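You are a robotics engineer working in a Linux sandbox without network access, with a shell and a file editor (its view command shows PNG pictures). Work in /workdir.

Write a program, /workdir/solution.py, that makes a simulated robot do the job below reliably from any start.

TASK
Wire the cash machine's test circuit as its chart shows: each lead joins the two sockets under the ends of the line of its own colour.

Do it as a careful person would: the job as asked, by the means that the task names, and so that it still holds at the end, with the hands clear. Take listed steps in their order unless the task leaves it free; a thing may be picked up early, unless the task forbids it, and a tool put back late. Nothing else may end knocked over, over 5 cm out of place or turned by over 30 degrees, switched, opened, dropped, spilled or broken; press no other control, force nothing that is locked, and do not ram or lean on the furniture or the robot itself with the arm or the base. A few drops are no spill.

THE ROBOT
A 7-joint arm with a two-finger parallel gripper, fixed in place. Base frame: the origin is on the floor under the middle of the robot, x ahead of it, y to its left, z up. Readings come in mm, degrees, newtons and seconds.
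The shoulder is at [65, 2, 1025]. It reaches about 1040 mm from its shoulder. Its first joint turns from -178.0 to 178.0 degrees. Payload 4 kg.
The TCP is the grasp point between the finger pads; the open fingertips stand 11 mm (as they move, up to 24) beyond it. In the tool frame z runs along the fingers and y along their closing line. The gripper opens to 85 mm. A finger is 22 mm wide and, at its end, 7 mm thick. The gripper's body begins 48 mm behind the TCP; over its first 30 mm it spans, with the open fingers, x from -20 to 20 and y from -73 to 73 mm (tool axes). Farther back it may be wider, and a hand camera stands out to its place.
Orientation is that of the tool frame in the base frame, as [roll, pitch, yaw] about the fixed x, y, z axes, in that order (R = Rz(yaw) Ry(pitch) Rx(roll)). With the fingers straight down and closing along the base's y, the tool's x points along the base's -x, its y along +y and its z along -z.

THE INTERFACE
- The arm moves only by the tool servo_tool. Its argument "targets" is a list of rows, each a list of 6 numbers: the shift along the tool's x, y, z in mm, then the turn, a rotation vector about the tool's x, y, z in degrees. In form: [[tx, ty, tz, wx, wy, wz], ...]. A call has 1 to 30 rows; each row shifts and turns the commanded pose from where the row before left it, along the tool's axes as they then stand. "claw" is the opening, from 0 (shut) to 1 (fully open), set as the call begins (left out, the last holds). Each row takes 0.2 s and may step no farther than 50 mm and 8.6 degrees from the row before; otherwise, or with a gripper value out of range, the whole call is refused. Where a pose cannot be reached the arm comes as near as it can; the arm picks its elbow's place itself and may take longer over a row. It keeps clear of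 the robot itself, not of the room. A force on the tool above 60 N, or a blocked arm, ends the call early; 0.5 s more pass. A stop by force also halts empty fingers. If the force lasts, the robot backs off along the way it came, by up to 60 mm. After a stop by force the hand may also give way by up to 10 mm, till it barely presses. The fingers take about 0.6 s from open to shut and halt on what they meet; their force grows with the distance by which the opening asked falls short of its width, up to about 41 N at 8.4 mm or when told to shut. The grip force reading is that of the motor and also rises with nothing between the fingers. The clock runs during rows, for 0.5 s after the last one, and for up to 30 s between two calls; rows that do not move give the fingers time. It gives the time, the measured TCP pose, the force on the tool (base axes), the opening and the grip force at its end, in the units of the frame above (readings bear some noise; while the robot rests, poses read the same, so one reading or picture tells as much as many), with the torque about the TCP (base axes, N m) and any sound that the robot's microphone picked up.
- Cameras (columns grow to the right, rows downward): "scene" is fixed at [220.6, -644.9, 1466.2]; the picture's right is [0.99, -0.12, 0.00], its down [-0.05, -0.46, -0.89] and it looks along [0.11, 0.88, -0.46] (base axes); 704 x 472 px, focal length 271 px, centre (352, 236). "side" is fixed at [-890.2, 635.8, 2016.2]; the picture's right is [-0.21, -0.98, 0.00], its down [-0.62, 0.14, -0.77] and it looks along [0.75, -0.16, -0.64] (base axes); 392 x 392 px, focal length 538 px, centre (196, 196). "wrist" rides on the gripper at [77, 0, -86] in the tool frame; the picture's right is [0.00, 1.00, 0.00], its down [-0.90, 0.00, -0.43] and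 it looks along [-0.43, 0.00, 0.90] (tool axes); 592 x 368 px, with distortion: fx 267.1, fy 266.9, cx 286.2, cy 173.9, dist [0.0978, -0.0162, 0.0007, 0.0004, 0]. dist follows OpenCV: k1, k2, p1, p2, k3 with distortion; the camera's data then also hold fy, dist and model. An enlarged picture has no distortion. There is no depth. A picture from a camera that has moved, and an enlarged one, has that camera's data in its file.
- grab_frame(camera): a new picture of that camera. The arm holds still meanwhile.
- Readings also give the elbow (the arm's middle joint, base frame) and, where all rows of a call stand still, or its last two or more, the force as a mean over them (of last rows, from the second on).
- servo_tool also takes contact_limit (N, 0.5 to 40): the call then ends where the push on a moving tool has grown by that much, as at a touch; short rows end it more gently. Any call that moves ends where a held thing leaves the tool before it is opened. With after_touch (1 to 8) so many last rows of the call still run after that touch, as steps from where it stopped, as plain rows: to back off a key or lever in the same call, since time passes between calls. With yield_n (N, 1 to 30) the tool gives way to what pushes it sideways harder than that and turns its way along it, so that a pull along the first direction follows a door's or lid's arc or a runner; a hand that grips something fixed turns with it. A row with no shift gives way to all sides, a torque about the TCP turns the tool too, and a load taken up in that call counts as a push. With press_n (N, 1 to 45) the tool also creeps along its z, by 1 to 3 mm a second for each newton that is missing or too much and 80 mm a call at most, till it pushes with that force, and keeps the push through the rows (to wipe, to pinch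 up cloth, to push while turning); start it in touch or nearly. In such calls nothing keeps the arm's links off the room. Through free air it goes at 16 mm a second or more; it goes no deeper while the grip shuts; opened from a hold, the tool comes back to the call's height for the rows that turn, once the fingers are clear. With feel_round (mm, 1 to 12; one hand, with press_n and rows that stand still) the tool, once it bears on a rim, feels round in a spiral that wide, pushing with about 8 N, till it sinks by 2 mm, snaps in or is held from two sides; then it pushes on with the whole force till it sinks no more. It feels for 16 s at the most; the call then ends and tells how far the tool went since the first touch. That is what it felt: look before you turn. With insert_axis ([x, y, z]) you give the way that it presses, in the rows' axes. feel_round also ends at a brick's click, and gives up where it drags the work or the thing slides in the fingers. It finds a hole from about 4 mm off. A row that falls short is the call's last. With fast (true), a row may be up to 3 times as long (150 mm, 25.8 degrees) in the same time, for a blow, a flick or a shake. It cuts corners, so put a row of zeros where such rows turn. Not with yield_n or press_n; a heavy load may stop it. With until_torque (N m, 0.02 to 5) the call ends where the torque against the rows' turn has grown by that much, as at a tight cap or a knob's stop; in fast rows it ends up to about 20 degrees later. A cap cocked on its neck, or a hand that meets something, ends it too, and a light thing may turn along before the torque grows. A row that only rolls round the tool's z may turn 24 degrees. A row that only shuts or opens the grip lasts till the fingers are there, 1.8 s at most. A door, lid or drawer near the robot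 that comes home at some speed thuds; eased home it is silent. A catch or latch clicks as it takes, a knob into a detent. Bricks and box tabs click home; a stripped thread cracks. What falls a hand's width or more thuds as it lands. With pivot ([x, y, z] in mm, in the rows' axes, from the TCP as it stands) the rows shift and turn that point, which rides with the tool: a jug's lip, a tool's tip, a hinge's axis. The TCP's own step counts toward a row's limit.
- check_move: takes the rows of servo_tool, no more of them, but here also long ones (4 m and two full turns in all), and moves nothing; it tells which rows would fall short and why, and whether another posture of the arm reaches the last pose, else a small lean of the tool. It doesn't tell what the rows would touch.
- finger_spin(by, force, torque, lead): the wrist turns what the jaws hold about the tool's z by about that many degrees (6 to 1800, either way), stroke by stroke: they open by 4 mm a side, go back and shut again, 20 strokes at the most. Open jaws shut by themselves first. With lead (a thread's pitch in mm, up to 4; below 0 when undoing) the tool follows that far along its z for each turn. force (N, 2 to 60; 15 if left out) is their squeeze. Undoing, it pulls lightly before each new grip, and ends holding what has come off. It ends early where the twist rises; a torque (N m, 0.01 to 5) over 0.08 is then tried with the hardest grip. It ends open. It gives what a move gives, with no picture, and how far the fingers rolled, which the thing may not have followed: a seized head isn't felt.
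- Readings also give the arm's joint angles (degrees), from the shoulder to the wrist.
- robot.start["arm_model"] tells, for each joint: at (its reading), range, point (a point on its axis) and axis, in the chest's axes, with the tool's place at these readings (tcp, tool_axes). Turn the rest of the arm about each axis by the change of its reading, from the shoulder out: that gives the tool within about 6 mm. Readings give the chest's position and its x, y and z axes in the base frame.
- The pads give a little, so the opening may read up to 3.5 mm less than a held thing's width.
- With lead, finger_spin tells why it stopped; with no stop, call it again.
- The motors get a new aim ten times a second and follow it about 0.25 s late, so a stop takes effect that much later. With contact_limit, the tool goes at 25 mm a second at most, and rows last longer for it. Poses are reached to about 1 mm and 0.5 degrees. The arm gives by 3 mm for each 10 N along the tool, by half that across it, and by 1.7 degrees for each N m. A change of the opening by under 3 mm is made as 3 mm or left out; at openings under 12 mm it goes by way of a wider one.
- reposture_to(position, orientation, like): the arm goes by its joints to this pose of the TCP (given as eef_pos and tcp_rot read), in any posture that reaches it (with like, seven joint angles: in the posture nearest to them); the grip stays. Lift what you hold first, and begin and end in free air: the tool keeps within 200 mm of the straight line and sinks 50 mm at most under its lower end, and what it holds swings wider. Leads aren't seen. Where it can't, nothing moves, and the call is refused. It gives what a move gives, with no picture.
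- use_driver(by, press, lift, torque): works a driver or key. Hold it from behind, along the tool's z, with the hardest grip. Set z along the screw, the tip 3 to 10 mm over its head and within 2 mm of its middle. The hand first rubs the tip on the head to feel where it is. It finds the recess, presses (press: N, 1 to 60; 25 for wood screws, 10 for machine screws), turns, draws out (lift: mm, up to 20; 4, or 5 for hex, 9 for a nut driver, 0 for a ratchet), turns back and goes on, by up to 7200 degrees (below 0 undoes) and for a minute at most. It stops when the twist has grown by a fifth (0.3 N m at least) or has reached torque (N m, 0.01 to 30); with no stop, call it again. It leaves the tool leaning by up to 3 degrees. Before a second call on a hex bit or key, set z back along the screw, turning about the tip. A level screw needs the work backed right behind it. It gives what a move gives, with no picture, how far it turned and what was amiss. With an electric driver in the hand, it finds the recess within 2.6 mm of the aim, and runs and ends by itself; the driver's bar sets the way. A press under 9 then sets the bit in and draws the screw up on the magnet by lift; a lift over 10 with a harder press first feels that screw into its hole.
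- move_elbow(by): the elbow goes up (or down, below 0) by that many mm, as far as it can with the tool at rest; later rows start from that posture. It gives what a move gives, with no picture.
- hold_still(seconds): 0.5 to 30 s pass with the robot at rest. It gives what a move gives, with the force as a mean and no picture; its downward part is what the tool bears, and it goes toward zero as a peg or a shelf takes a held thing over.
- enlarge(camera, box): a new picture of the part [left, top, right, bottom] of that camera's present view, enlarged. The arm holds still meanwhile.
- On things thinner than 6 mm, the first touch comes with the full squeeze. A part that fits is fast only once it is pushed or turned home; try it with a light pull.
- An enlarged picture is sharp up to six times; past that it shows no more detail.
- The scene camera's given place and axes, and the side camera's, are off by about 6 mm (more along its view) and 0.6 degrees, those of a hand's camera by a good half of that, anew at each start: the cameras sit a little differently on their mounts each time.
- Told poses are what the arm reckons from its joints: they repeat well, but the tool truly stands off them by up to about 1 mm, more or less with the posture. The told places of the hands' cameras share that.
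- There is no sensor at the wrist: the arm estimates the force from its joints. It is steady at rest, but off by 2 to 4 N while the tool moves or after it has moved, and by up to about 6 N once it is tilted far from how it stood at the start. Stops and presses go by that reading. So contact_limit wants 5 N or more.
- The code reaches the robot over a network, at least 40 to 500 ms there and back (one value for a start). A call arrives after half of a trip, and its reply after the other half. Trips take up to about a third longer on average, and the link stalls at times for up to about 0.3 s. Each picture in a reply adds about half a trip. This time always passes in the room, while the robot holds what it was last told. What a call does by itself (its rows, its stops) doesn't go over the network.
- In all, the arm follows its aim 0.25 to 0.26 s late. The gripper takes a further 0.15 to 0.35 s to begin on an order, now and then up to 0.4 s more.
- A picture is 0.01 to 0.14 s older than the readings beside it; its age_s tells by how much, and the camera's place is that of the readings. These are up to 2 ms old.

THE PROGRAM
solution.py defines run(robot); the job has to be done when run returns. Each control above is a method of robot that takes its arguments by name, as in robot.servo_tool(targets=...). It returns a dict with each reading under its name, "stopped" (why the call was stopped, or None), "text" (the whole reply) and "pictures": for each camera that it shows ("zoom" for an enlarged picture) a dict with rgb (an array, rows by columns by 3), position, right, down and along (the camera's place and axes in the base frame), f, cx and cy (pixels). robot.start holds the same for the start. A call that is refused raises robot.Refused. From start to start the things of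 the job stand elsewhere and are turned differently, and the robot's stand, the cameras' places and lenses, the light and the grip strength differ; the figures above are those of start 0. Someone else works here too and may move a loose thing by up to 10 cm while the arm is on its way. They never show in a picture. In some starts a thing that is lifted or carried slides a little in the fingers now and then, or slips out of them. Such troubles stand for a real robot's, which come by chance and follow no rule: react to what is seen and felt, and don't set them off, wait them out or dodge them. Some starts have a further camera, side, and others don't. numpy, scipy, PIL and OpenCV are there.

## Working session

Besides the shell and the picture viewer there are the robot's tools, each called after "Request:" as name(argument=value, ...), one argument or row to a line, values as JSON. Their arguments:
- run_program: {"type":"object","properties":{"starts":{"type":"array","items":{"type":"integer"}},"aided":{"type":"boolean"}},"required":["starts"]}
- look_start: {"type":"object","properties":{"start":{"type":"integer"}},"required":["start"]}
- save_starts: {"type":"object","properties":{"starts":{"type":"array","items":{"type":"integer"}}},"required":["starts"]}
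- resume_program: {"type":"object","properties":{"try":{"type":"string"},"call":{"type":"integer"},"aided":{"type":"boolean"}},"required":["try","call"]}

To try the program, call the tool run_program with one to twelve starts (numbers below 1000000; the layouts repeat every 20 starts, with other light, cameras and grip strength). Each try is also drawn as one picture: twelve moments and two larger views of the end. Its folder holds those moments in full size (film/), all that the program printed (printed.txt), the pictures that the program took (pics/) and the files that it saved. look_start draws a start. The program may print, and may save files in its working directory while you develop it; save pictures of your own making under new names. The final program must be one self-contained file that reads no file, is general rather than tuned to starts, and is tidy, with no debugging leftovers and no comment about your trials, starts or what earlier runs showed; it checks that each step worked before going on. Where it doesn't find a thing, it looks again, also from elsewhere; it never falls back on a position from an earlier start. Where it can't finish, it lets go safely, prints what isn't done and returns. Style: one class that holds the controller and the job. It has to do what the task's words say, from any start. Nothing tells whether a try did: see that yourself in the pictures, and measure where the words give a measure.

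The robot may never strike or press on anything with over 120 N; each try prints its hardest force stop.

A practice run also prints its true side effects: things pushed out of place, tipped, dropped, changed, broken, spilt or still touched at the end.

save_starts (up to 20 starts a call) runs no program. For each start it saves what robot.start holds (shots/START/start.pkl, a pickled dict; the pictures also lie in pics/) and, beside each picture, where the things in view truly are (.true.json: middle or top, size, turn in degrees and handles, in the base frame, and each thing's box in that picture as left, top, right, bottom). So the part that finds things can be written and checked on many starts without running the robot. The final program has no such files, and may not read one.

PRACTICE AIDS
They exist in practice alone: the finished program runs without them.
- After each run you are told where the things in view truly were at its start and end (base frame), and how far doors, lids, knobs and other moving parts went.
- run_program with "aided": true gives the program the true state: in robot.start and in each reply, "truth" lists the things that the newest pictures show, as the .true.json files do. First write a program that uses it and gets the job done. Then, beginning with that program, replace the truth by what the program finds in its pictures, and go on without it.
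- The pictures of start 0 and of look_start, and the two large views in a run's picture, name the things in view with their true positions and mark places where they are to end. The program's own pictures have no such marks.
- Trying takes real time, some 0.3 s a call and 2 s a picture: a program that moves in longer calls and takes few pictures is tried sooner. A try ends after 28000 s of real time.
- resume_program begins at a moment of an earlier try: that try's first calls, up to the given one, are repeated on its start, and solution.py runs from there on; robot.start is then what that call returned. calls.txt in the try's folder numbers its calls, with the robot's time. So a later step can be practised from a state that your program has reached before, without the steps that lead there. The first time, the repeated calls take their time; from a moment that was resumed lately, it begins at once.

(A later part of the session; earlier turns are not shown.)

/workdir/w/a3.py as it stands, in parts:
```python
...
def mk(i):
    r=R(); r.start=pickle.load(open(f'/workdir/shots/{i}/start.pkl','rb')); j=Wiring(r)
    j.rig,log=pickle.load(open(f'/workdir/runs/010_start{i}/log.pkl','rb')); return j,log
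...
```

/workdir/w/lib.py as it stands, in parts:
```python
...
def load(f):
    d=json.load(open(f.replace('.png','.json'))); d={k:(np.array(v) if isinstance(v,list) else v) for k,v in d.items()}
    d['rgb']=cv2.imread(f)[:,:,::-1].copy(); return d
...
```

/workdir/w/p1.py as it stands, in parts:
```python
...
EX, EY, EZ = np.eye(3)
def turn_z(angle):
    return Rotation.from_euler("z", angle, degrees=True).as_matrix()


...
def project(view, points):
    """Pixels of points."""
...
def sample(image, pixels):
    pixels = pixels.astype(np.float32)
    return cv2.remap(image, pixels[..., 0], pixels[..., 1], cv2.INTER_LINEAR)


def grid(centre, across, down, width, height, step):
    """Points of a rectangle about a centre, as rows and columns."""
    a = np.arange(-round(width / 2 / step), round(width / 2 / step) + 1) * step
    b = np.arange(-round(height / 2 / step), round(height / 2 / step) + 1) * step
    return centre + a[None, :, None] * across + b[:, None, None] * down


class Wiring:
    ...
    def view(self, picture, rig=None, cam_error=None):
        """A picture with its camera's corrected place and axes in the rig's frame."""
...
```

View /workdir/w/m.png

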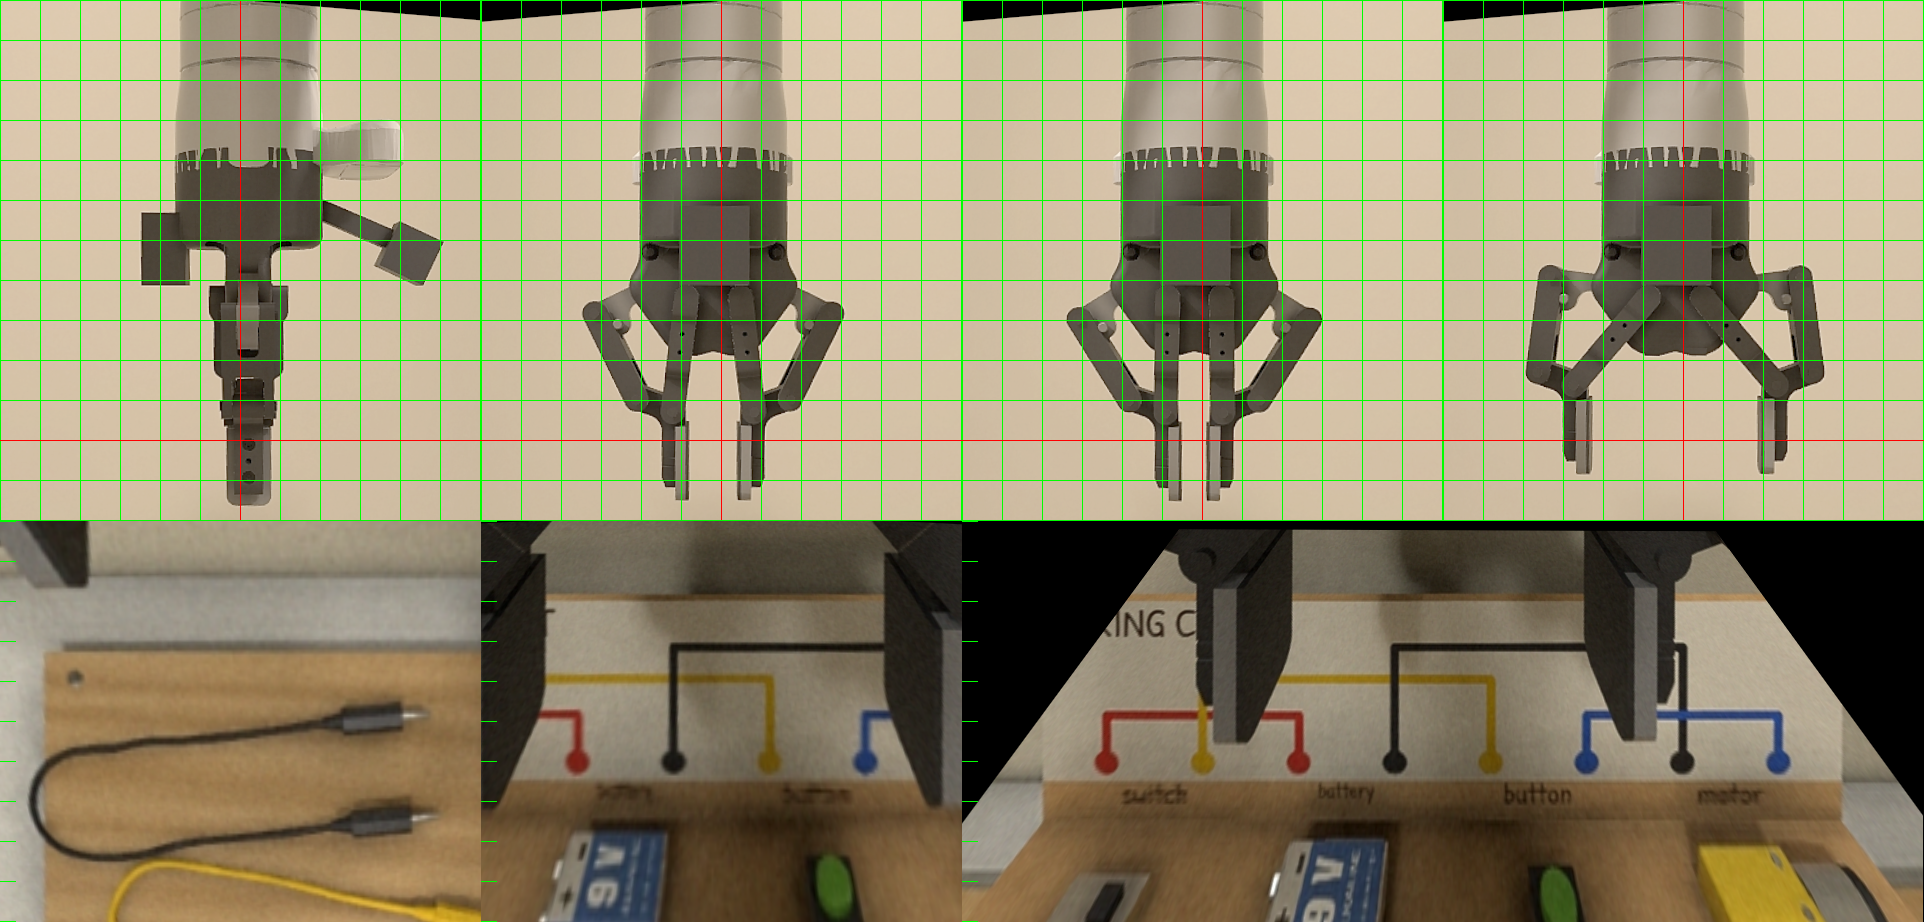

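```bash
cd /workdir/w && cat > a6.py <<'EOF'
from a4 import *
C=pickle.load(open('/workdir/w/cal.pkl','rb'))
def truth(i,j):
    T={}
    for c in ['scene','wrist','side']:
        for x in json.load(open(f'/workdir/shots/{i}/pics/000_{c}.true.json'))['things']:
            if 'plug' in x['name']: T[tuple(x['centre'])]=x
    out=[]
    for c,x in T.items():
        q=turn_z(j.rig[3]).T@(np.array(c)-j.rig[:3]); h=x['yaw']-j.rig[3]+(-180 if q[0]<0 else 0)
        d=turn_z(h)@EY; out.append((x['name'].split()[0],q-2*d,d))
    return out
if __name__=='__main__':
  S={}
  for i in range(10):
    j,log=mk(i); j.rig,j.cam_error=C[i]; row=[]
    for n,p,r in log:
        if n!='survey': continue
        v=j.view(p); x0=v['at'][0]
        W=sample(p['rgb'],project(v,grid(np.array([x0*0.9,-75,0.]),EX,EY,300,120,3))).reshape(-1,3).astype(float)+3; wood=np.median(W,0); row.append(wood.round().tolist())
        def ft(P): 
            L=np.log(P/wood); return np.c_[L[:,0]-L[:,1],L[:,2]-L[:,1],np.log(P.max(1)/wood[0])]
        if abs(x0)<50: S.setdefault('wood',[]).append(ft(sample(p['rgb'],project(v,grid(np.array([0,-75,0.]),EX,EY,160,130,3))).reshape(-1,3)+3.))
        else: S.setdefault('shelf',[]).append(ft(sample(p['rgb'],project(v,grid(np.array([x0,92,-16.]),EX,EY,80,20,3))).reshape(-1,3)+3.))
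        for c,q,d in truth(i,j):
            if abs(q[0]-x0)>170: continue
            P=sample(p['rgb'],project(v,grid(q,d,np.cross(d,EZ),20,7,1))).reshape(-1,3)+3.; S.setdefault(c,[]).append(ft(P))
    print(i,row)
  for c,L in S.items():
    A=np.vstack(L); print(c); print(np.percentile(A,[0.5,5,50,95,99.5],axis=0).T.round(2))
EOF
python3 a6.py
```

```text
0 [[166.0, 133.0, 90.0], [144.0, 111.0, 76.0], [139.0, 110.0, 72.0]]
1 [[158.0, 126.0, 83.0], [160.0, 126.0, 86.0], [142.0, 112.0, 75.0]]
2 [[190.0, 144.0, 93.0], [164.0, 120.0, 80.0], [148.0, 110.0, 70.0]]
3 [[126.0, 95.0, 60.0], [160.0, 120.0, 78.0], [130.0, 99.0, 63.0]]
4 [[162.0, 122.0, 75.0], [153.0, 112.0, 72.0], [158.0, 119.0, 75.0]]
5 [[203.0, 149.0, 91.0], [172.0, 124.0, 79.0], [176.0, 128.0, 78.0]]
6 [[145.0, 102.0, 60.0], [171.0, 120.0, 73.0], [151.0, 106.0, 65.0]]
7 [[152.0, 110.0, 67.0], [142.0, 101.0, 65.0], [162.0, 118.0, 73.0]]
8 [[165.0, 126.0, 80.0], [151.0, 112.0, 72.0], [156.0, 117.0, 74.0]]
9 [[160.0, 121.0, 75.0], [161.0, 118.0, 82.0], [151.0, 113.0, 72.0]]
shelf
[[-0.24 -0.23 -0.2  -0.18  0.02]
 [-0.    0.25  0.33  0.38  0.4 ]
 [-0.42 -0.25 -0.05  0.08  0.26]]
yellow
[[-0.07 -0.02  0.01  0.04  0.09]
 [-1.67 -1.36 -1.   -0.68 -0.5 ]
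 [-0.19 -0.02  0.19  0.43  0.49]]
black
[[-0.23 -0.2  -0.16 -0.04  0.03]
 [-0.04  0.12  0.33  0.4   0.42]
 [-1.47 -1.31 -0.99 -0.66 -0.54]]
red
[[ 0.52  0.65  0.86  0.99  1.06]
 [-0.19 -0.01  0.17  0.27  0.32]
 [-0.44 -0.33  0.09  0.31  0.34]]
blue
[[-0.75 -0.72 -0.62 -0.48 -0.39]
 [ 0.79  0.86  0.94  1.02  1.05]
 [-0.78 -0.64 -0.14  0.1   0.14]]
wood
[[-0.04 -0.03  0.    0.07  0.11]
 [-0.24 -0.15 -0.01  0.05  0.08]
 [-0.65 -0.46 -0.04  0.23  0.31]]
```

```bash
cd /workdir && ls w && cat w/p1.py
```

```text
a1.py
a2.py
a3.py
a4.py
a5.py
a6.py
base.py
cal.pkl
d1.py
kin.py
lib.py
m.png
mont.py
p1.py
scenes.png
wrists.png
"""Wire the test circuit as its chart shows."""
import cv2
import numpy as np
from scipy.optimize import least_squares
from scipy.spatial.transform import Rotation

# The rig's frame: origin on the board under the middle of the socket row;
# x along the row to the right, y into the panel, z up.  Lengths in mm, angles in degrees.
PITCH, SOCKET_Z = 48.0, 30.0
SOCKETS = np.array([[(k - 3.5) * PITCH, 0.0, SOCKET_Z] for k in range(8)])
BUTTON = np.array([48.0, 28.0, 62.0])
BENCH_Z = 755.0
SHOULDER_X = 60.0
FINGER_REACH = 24.0
EX, EY, EZ = np.eye(3)


def turn_z(angle):
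    return Rotation.from_euler("z", angle, degrees=True).as_matrix()


def tool_axes(heading, lean=0.0):
    """Fingers down, the tool's -x along the heading (0 faces the panel), leaning that way by lean."""
    facing = np.array([[0.0, -1.0, 0.0], [-1.0, 0.0, 0.0], [0.0, 0.0, -1.0]])
    return turn_z(heading) @ Rotation.from_euler("x", lean, degrees=True).as_matrix() @ facing


def project(view, points):
    """Pixels of points."""
    q = (np.asarray(points, float) - view["at"]) @ view["axes"].T
    depth = np.maximum(q[..., 2], 1.0)
    x, y = np.clip(q[..., 0] / depth, -2, 2), np.clip(q[..., 1] / depth, -2, 2)
    k1, k2, p1, p2, _ = view["dist"]
    r2 = x * x + y * y
    gain = 1 + r2 * (k1 + k2 * np.minimum(r2, 2.0))
    x, y = (x * gain + 2 * p1 * x * y + p2 * (r2 + 2 * x * x),
            y * gain + p1 * (r2 + 2 * y * y) + 2 * p2 * x * y)
    lens = view["lens"]
    return np.stack([lens[0, 2] + lens[0, 0] * x, lens[1, 2] + lens[1, 1] * y], -1)


def cast(view, pixels, axis, level):
    """Where the rays of pixels meet the plane on which that coordinate has that level."""
    flat = cv2.undistortPoints(np.asarray(pixels, float).reshape(-1, 1, 2), view["lens"], view["dist"])[:, 0]
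    rays = np.c_[flat, np.ones(len(flat))] @ view["axes"]
    return view["at"] + rays * ((level - view["at"][axis]) / rays[:, axis])[:, None]


def sample(image, pixels):
    pixels = pixels.astype(np.float32)
    return cv2.remap(image, pixels[..., 0], pixels[..., 1], cv2.INTER_LINEAR)


def grid(centre, across, down, width, height, step):
    """Points of a rectangle about a centre, as rows and columns."""
    a = np.arange(-round(width / 2 / step), round(width / 2 / step) + 1) * step
    b = np.arange(-round(height / 2 / step), round(height / 2 / step) + 1) * step
    return centre + a[None, :, None] * across + b[:, None, None] * down


class Wiring:
    def __init__(self, robot):
        self.robot = robot
        self.reading = robot.start
        self.rig = np.zeros(4)          # x, y, z and turn of the rig's frame in the base frame
        self.cam_error = np.zeros(6)    # shift and turn of the hand camera, in its own axes
        self.aim = self.base_pose()
        self.heading, self.lean = 0.0, 0.0

    # ---- frames and pictures

    def base_pose(self):
        return (np.array(self.reading["eef_pos"], float),
                Rotation.from_euler("xyz", self.reading["tcp_rot"], degrees=True).as_matrix())

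    def to_base(self, place, axes):
        turn = turn_z(self.rig[3])
        return turn @ place + self.rig[:3], turn @ axes

    def pose(self):
        """The measured place and axes of the tool in the rig's frame."""
        place, axes = self.base_pose()
        turn = turn_z(self.rig[3])
        return turn.T @ (place - self.rig[:3]), turn.T @ axes

    def view(self, picture, rig=None, cam_error=None):
        """A picture with its camera's corrected place and axes in the rig's frame."""
        rig = self.rig if rig is None else rig
        error = self.cam_error if cam_error is None else cam_error
        axes = np.array([picture["right"], picture["down"], picture["along"]], float)
        at = np.array(picture["position"], float) + error[:3] @ axes
        axes = Rotation.from_rotvec(error[3:], degrees=True).as_matrix() @ axes
        turn = turn_z(rig[3])
        lens = np.array([[picture["f"], 0, picture["cx"] - 0.5],
                         [0, picture.get("fy", picture["f"]), picture["cy"] - 0.5], [0, 0, 1.0]])
        return {"at": (at - rig[:3]) @ turn, "axes": axes @ turn, "lens": lens, "rgb": picture["rgb"],
                "dist": np.array(picture.get("dist", np.zeros(5)), float)}

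    def photo(self, points=None):
        """A picture from the hand camera: whole, or enlarged to hold the given points."""
        if points is None:
            return self.robot.grab_frame(camera="wrist")["pictures"]["wrist"]
        pixels = project(self.hand_view(), points).reshape(-1, 2)
        size = np.array(self.robot.start["pictures"]["wrist"]["rgb"].shape[1::-1])
        low, high = np.clip(pixels.min(0), 0, size), np.clip(pixels.max(0), 0, size)
        half = size / 2 * np.clip(((high - low) / size).max(), 1 / 6, 0.98)
        middle = np.clip((low + high) / 2, half, size - half)
        box = [int(round(v)) for v in (*(middle - half), *(middle + half))]
        return self.robot.enlarge(camera="wrist", box=box)["pictures"]["zoom"]

    def hand_view(self):
        """The hand camera as it stands now, without a picture."""
        first = self.robot.start["pictures"]["wrist"]
        start_axes = Rotation.from_euler("xyz", self.robot.start["tcp_rot"], degrees=True).as_matrix()
        place, axes = self.base_pose()
        turn = axes @ start_axes.T
        moved = {key: turn @ first[key] for key in ("right", "down", "along")}
        moved["position"] = place + turn @ (first["position"] - np.array(self.robot.start["eef_pos"]))
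        return self.view({**first, **moved})

    # ---- moving

    def send(self, poses, **options):
        """Servo through poses of the base frame; False where the arm was stopped or fell short."""
        for first in range(0, len(poses), 30):
            rows = []
            for place, axes in poses[first:first + 30]:
                spin = Rotation.from_matrix(self.aim[1].T @ axes).as_rotvec(degrees=True)
                rows.append([float(v) for v in (*(self.aim[1].T @ (place - self.aim[0])), *spin)])
                self.aim = place, axes
            self.reading = self.robot.servo_tool(targets=rows, **options)
            if self.reading["stopped"] or "out of reach" in self.reading["text"]:
                self.aim = self.base_pose()
                return False
        return True

    def go(self, *stops, step=35.0, opening=None, **options):
        """Move through stops, each (place, heading) or (place, heading, lean), in the rig's frame."""
        turn = turn_z(self.rig[3])
        place, axes = turn.T @ (self.aim[0] - self.rig[:3]), turn.T @ self.aim[1]
        now = np.degrees(np.arctan2(-axes[1, 1], -axes[0, 1]))
        heading = self.heading + (now - self.heading + 180) % 360 - 180
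        lean = np.degrees(np.arcsin(-axes[2, 0]))
        state, poses = np.array([*place, heading, lean]), []
        for place, heading, *lean in stops:
            goal = np.array([*place, heading, *(lean or [0.0])], float)
            count = max(np.linalg.norm((goal - state)[:3]) / step, np.linalg.norm((goal - state)[3:]) / 7, 1)
            for s in np.linspace(state, goal, int(np.ceil(count)) + 1)[1:]:
                poses.append(self.to_base(s[:3], tool_axes(s[3], s[4])))
            state = goal
        if opening is not None:
            options["claw"] = opening / 85
        self.heading = state[3]
        return self.send(poses, **options)

    def reposture(self):
        """Take the posture with the wrist turned over, in which the last joint is at mid range for plugging."""
        bearing = self.rig[3] + 90
        _, axes = self.to_base(np.zeros(3), tool_axes(0))
        angles = Rotation.from_matrix(axes).as_euler("xyz", degrees=True).tolist()
        for height in (360, 300, 420):
            for reach in (380, 400, 350, 420, 440):
                place = turn_z(bearing) @ [reach, 0, 0] + [SHOULDER_X, 0, self.rig[2] + height]
                try:
                    self.reading = self.robot.reposture_to(position=place.tolist(), orientation=angles,
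                                                           like=[bearing + 45, 25, 55, 95, 150, -60, 30])
                except self.robot.Refused:
                    continue
                self.aim, self.heading = self.base_pose(), 0.0
                if not self.reading["stopped"]:
                    return True
        return False

    # ---- finding the rig

    def rough_places(self):
        """Places in reach, best first, where the pictures show something like the panel's green button."""
        found = []
        for picture in self.robot.start["pictures"].values():
            view = self.view(picture, np.zeros(4), np.zeros(6))
            red, green, blue = cv2.split(cv2.GaussianBlur(view["rgb"].astype(np.float32), (0, 0), 0.7))
            mask = (green > 1.12 * red) & (green > 1.6 * blue) & (green > 45)
            count, _, _, middles = cv2.connectedComponentsWithStats(mask.astype(np.uint8))
            if count > 1:
                found += [p for p in cast(view, middles[1:], 2, BENCH_Z + BUTTON[2]) if 400 < np.hypot(*p[:2]) < 900]
        return sorted(found, key=lambda p: -sum(np.linalg.norm(p - q) < 50 for q in found))

    def socket_row(self, picture):
        """The rig's frame from a row of eight evenly spaced white rings, or None."""
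        view = self.view(picture)
        red, _, blue = cv2.split(cv2.GaussianBlur(view["rgb"].astype(np.float32), (0, 0), 1.0))
        paleness = (blue + 5) / (red + 5)
        ring = 16 * view["lens"][0, 0] / np.linalg.norm(view["at"])
        wood = cv2.medianBlur(np.clip(paleness * 160, 0, 255).astype(np.uint8), int(ring * 1.5) * 2 + 1) / 160
        mask = (paleness > 1.3 * wood) & (red > 0.6 * cv2.blur(red, (int(2 * ring),) * 2))
        _, _, stats, middles = cv2.connectedComponentsWithStats(mask.astype(np.uint8))
        fits = (stats[:, 4] > 0.1 * ring ** 2) & (stats[:, 2:4].max(1) < 1.7 * ring)
        if fits.sum() < 8:
            return None
        points = cast(view, middles[fits], 2, SOCKET_Z)
        best, row = 4.0, None
        for a in points:
            for b in points[(points[:, 0] > a[0] + 150) & (abs(np.linalg.norm(points - a, axis=1) / PITCH - 7) < 2)]:
                misses = np.linalg.norm(np.linspace(a, b, 8)[:, None] - points, axis=2).min(1)
                if np.sort(misses)[-2] < best:
                    best, row = np.sort(misses)[-2], np.array([a, b])
        if row is None:
            return None
        a, b = view["at"] + (row - view["at"]) * 7 * PITCH / np.linalg.norm(row[1] - row[0])
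        origin, _ = self.to_base((a + b) / 2 - SOCKET_Z * EZ, np.eye(3))
        return np.array([*origin, self.rig[3] + np.degrees(np.arctan2(b[1] - a[1], b[0] - a[0]))])

    def find_rig(self):
        for place in self.rough_places():
            self.rig = np.array([0, 0, BENCH_Z, np.degrees(np.arctan2(place[1], place[0] - SHOULDER_X)) - 90])
            self.rig[:2] = (place - turn_z(self.rig[3]) @ BUTTON)[:2]
            self.reposture()
            self.go(([0, -90, 260], 0, 10), opening=85)
            rig = self.socket_row(self.photo([[x, y, SOCKET_Z] for x in (-240, 240) for y in (-90, 90)]))
            if rig is not None:
                self.rig = rig
                return True
        return False
```

```bash
cd /workdir && cat w/d1.py && echo ------- && cat w/a3.py && echo ------- && cat w/a4.py && echo ------ && cat w/a6.py && echo ----- && cat w/mont.py
```

```text
import pickle
def run(robot):
    j=Wiring(robot); log=[]
    ph=j.photo
    def shot(name,pts=None):
        p=ph(pts); log.append((name,p,dict(j.reading))); 
        o=j.reading
        if name in('look','touch') or o['stopped'] or 'out of reach' in o['text']: print(name,o['time_s'],j.pose()[0].round(1),np.round(o['joint angles']).astype(int).tolist(),bool(o['stopped']),'out of reach' in o['text'])
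        return p
    j.photo=lambda pts=None: shot('look',pts)
    ok=j.find_rig(); print(ok,j.rig.round(1))
    if ok:
        for x in (-260,260,0):
            j.go(([x,-50,220],0),opening=85); shot('survey')
        j.go(([0,-25,220],0)); shot('chart',[[x,y,z] for x in (-200,200) for y,z in ((0,20),(56,100))])
        for x,y,z,h,ks in [(-130,-55,90,-55,[0,1,2,3]),(-144,-30,60,0,[0,1]),(0,-30,60,0,[3,4]),(144,-30,60,0,[6,7]),(130,-55,90,55,[4,5,6,7])]:
            j.go(([x,y,z],h)); shot('cal',[SOCKETS[k]+[a,0,b] for k in ks for a in (-16,16) for b in (-16,16)])
        j.go(([0,-80,90],0),([0,-80,36],0),opening=0); shot('closed')
        j.go(([0,-80,14],0),step=2,contact_limit=6); shot('touch')
        j.go(([0,-80,60],0),opening=12); shot('gap',[j.pose()[0]+[a,b,-20] for a in (-20,20) for b in (-30,40)])
    pickle.dump((j.rig,log),open('log.pkl','wb'))
-------
import sys,pickle; sys.path.insert(0,'/workdir/w')
from p1 import *
np.set_printoptions(suppress=True,linewidth=200)
class R: pass
def mk(i):
    r=R(); r.start=pickle.load(open(f'/workdir/shots/{i}/start.pkl','rb')); j=Wiring(r)
    j.rig,log=pickle.load(open(f'/workdir/runs/010_start{i}/log.pkl','rb')); return j,log
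def ring_template(step):
    r=np.linalg.norm(grid(np.zeros(3),EX,EZ,20,20,step/4)[...,::2],axis=2)
    t=np.select([r<2.3,r<3,r<7.6,r<8.2],[0.15,0.6,1.0,0.1],0.45).astype(np.float32)
    return cv2.GaussianBlur(t,(0,0),0.3/step*4)[::4,::4].copy()
def find_ring(view,centre,reach):
    step=0.25; T=ring_template(step)
    px=project(view,grid(centre,EX,-EZ,20+2*reach,20+2*reach,step))
    patch=sample(view['rgb'],px)[...,2].astype(np.float32)
    sc=cv2.matchTemplate(patch,T,cv2.TM_CCOEFF_NORMED)
    y,x=np.unravel_index(sc.argmax(),sc.shape)
    w=np.clip(sc-sc.max()+0.03,0,None); yy,xx=np.indices(sc.shape); w*=np.hypot(yy-y,xx-x)<8
    x,y=(w*xx).sum()/w.sum(),(w*yy).sum()/w.sum()
    return centre+(x*step-reach)*EX-(y*step-reach)*EZ,sc.max(),patch
if __name__=='__main__':
  for i in range(10):
    j,log=mk(i); pics=[p for n,p,_ in log if n in('look','chart','cal','survey')]
    touch=[r for n,p,r in log if n=='touch'][0]['eef_pos'][2]-24
    for it,reach in enumerate((10,4)):
        obs=[]
        for pi,p in enumerate(pics):
            v=j.view(p)
            for s in SOCKETS:
                px=project(v,s)
                if not(10<px[0]<582 and 10<px[1]<358): continue
                c,sc,_=find_ring(v,s,reach)
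                if sc>0.72: obs.append((pi,s,project(v,c),sc))
        def res(x,pitch=False):
            vs=[j.view(p,x[:4],x[4:10]) for p in pics]; out=[]
            for pi,s,px,sc in obs:
                v=vs[pi]; s=s*[1+x[10]/48,1,1]; out.append((project(v,s)-px)*np.linalg.norm(v['at']-s)/v['lens'][0,0])
            return np.r_[np.ravel(out),x[4:7]*0.1,x[7:10]*0.8,(x[2]-touch)*0.01,x[10]*0.01]
        r=least_squares(res,np.r_[j.rig,j.cam_error,0],loss='soft_l1',f_scale=0.7); j.rig,j.cam_error=r.x[:4],r.x[4:10]
    e=r.fun[:2*len(obs)].reshape(-1,2)
    print(i,len(obs),np.bincount([o[0] for o in obs]),'rig',j.rig.round(2),'cam',j.cam_error.round(2),'pitch',r.x[10].round(2),'z-touch',(j.rig[2]-touch).round(2),'rms',e.std(0).round(2),np.median([o[3] for o in obs]).round(2))
-------
from a3 import *
import json
def calib(i):
    j,log=mk(i); pics=[p for n,p,_ in log if n in('look','chart','cal','survey')]
    touch=[r for n,p,r in log if n=='touch'][0]['eef_pos'][2]-24
    for it,reach in enumerate((10,4)):
        obs=[]
        for pi,p in enumerate(pics):
            v=j.view(p)
            for s in SOCKETS:
                px=project(v,s)
                if not(10<px[0]<582 and 10<px[1]<358): continue
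                c,sc,_=find_ring(v,s,reach)
                if sc>0.72: obs.append((pi,s,project(v,c),sc))
        def res(x,pitch=False):
            vs=[j.view(p,x[:4],x[4:10]) for p in pics]; out=[]
            for pi,s,px,sc in obs:
                v=vs[pi]; out.append((project(v,s)-px)*np.linalg.norm(v['at']-s)/v['lens'][0,0])
            return np.r_[np.ravel(out),x[4:7]*0.05,x[7:10]*0.8,(x[2]-touch)*3]
        r=least_squares(res,np.r_[j.rig,j.cam_error],loss='soft_l1',f_scale=0.7); j.rig,j.cam_error=r.x[:4],r.x[4:10]
    return j,log
def finger_mask(view,place,axes,w):
    tip=24-13*(w/85)**2
    mask=np.zeros(view['rgb'].shape[:2],np.uint8)
    for s in (-1,1):
        parts=[[(13,w/2-1.5,tip+1.5),(13,w/2+9,tip+1.5),(13,w/2-1.5,tip-40),(13,w/2+17,tip-10),(13,w/2+20,tip-40)],
               [(21,w/2+1,tip-27),(21,w/2+32,tip-27),(21,3,-60),(21,75,-62),(21,75,-48)],[(25,0,-47),(25,40,-47),(38,0,-70),(38,40,-70)]]
        for P in parts:
            pts=np.array([(a*x,s*y,z) for x,y,z in P for a in(-1,1)])@axes.T+place
            cv2.fillConvexPoly(mask,cv2.convexHull(project(view,pts).round().astype(np.int32)),1)
    return mask
if __name__=='__main__':
  ims=[];fm=[];C={}
  for i in range(10):
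    j,log=calib(i); C[i]=(j.rig,j.cam_error)
    G=grid(np.array([0,-55,6.]),EX,-EY,940,290,1.0); best=np.full(G.shape[:2],1e9); out=np.zeros(G.shape,np.uint8)
    for n,p,r in log:
        j.reading=r; v=j.view(p); m=finger_mask(v,*j.pose(),r['gripper_width'])
        if i==8 and n in('survey','closed','gap') :
            a=p['rgb'].copy(); cs,_=cv2.findContours(m,cv2.RETR_LIST,cv2.CHAIN_APPROX_NONE); cv2.drawContours(a,cs,-1,(0,255,0),1); fm.append(a[:368])
        if n!='survey': continue
        px=project(v,G); ok=sample(1-m,px)>0; d=np.where(ok,np.linalg.norm(G-v['at'],axis=2),1e9); b=d<best; out[b]=sample(p['rgb'],px)[b]; best=np.minimum(best,d)
    T={}
    for c in ['scene','wrist','side']:
        for x in json.load(open(f'/workdir/shots/{i}/pics/000_{c}.true.json'))['things']:
            if 'plug' in x['name']: T[tuple(x['centre'])]=x
    for c in T:
        q=turn_z(j.rig[3]).T@(np.array(c)-j.rig[:3]); cv2.circle(out,(int(round(q[0]+470)),int(round(90-q[1]))),1,(0,255,0),-1)
    cv2.putText(out,str(i),(5,25),0,.8,(0,255,0),2); ims.append(out)
  pickle.dump(C,open('/workdir/w/cal.pkl','wb'))
  top=np.vstack([np.hstack(ims[k:k+2]) for k in range(0,10,2)]); f=np.hstack(fm[2:5]); f=np.pad(f,((0,0),(0,top.shape[1]-f.shape[1]),(0,0)))
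  cv2.imwrite('/workdir/w/m.png',np.vstack([top,f])[:,:,::-1])
------
from a4 import *
C=pickle.load(open('/workdir/w/cal.pkl','rb'))
def truth(i,j):
    T={}
    for c in ['scene','wrist','side']:
        for x in json.load(open(f'/workdir/shots/{i}/pics/000_{c}.true.json'))['things']:
            if 'plug' in x['name']: T[tuple(x['centre'])]=x
    out=[]
    for c,x in T.items():
        q=turn_z(j.rig[3]).T@(np.array(c)-j.rig[:3]); h=x['yaw']-j.rig[3]+(-180 if q[0]<0 else 0)
        d=turn_z(h)@EY; out.append((x['name'].split()[0],q-2*d,d))
    return out
if __name__=='__main__':
  S={}
  for i in range(10):
    j,log=mk(i); j.rig,j.cam_error=C[i]; row=[]
    for n,p,r in log:
        if n!='survey': continue
        v=j.view(p); x0=v['at'][0]
        W=sample(p['rgb'],project(v,grid(np.array([x0*0.9,-75,0.]),EX,EY,300,120,3))).reshape(-1,3).astype(float)+3; wood=np.median(W,0); row.append(wood.round().tolist())
        def ft(P): 
            L=np.log(P/wood); return np.c_[L[:,0]-L[:,1],L[:,2]-L[:,1],np.log(P.max(1)/wood[0])]
        if abs(x0)<50: S.setdefault('wood',[]).append(ft(sample(p['rgb'],project(v,grid(np.array([0,-75,0.]),EX,EY,160,130,3))).reshape(-1,3)+3.))
        else: S.setdefault('shelf',[]).append(ft(sample(p['rgb'],project(v,grid(np.array([x0,92,-16.]),EX,EY,80,20,3))).reshape(-1,3)+3.))
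        for c,q,d in truth(i,j):
            if abs(q[0]-x0)>170: continue
            P=sample(p['rgb'],project(v,grid(q,d,np.cross(d,EZ),20,7,1))).reshape(-1,3)+3.; S.setdefault(c,[]).append(ft(P))
    print(i,row)
  for c,L in S.items():
    A=np.vstack(L); print(c); print(np.percentile(A,[0.5,5,50,95,99.5],axis=0).T.round(2))
-----
import cv2,numpy as np,glob,sys
fs=sorted(glob.glob(sys.argv[1]+'/pics/*.png'))
a0=int(sys.argv[2]) if len(sys.argv)>2 else 3; a1=int(sys.argv[3]) if len(sys.argv)>3 else a0+12
fs=fs[a0:a1]
ims=[]
for f in fs:
    a=cv2.imread(f)
    if a.shape[1]==592 or a.shape[0]==592: a=a[::-1,::-1]
    s=min(592/a.shape[1],380/a.shape[0]); a=cv2.resize(a,None,fx=s,fy=s,interpolation=cv2.INTER_AREA)
    b=np.zeros((384,596,3),np.uint8); b[:a.shape[0],:a.shape[1]]=a; cv2.putText(b,f.split('/')[-1][:-4],(5,20),0,.6,(0,255,0),2); ims.append(b)
while len(ims)%3: ims.append(ims[0]*0)
cv2.imwrite('/workdir/w/m.png',np.vstack([np.hstack(ims[i:i+3]) for i in range(0,len(ims),3)]))
```

```bash
cd /workdir && cat w/p1.py w/d1.py > solution.py && python3 w/a4.py && echo ok
```

```text
ok
```

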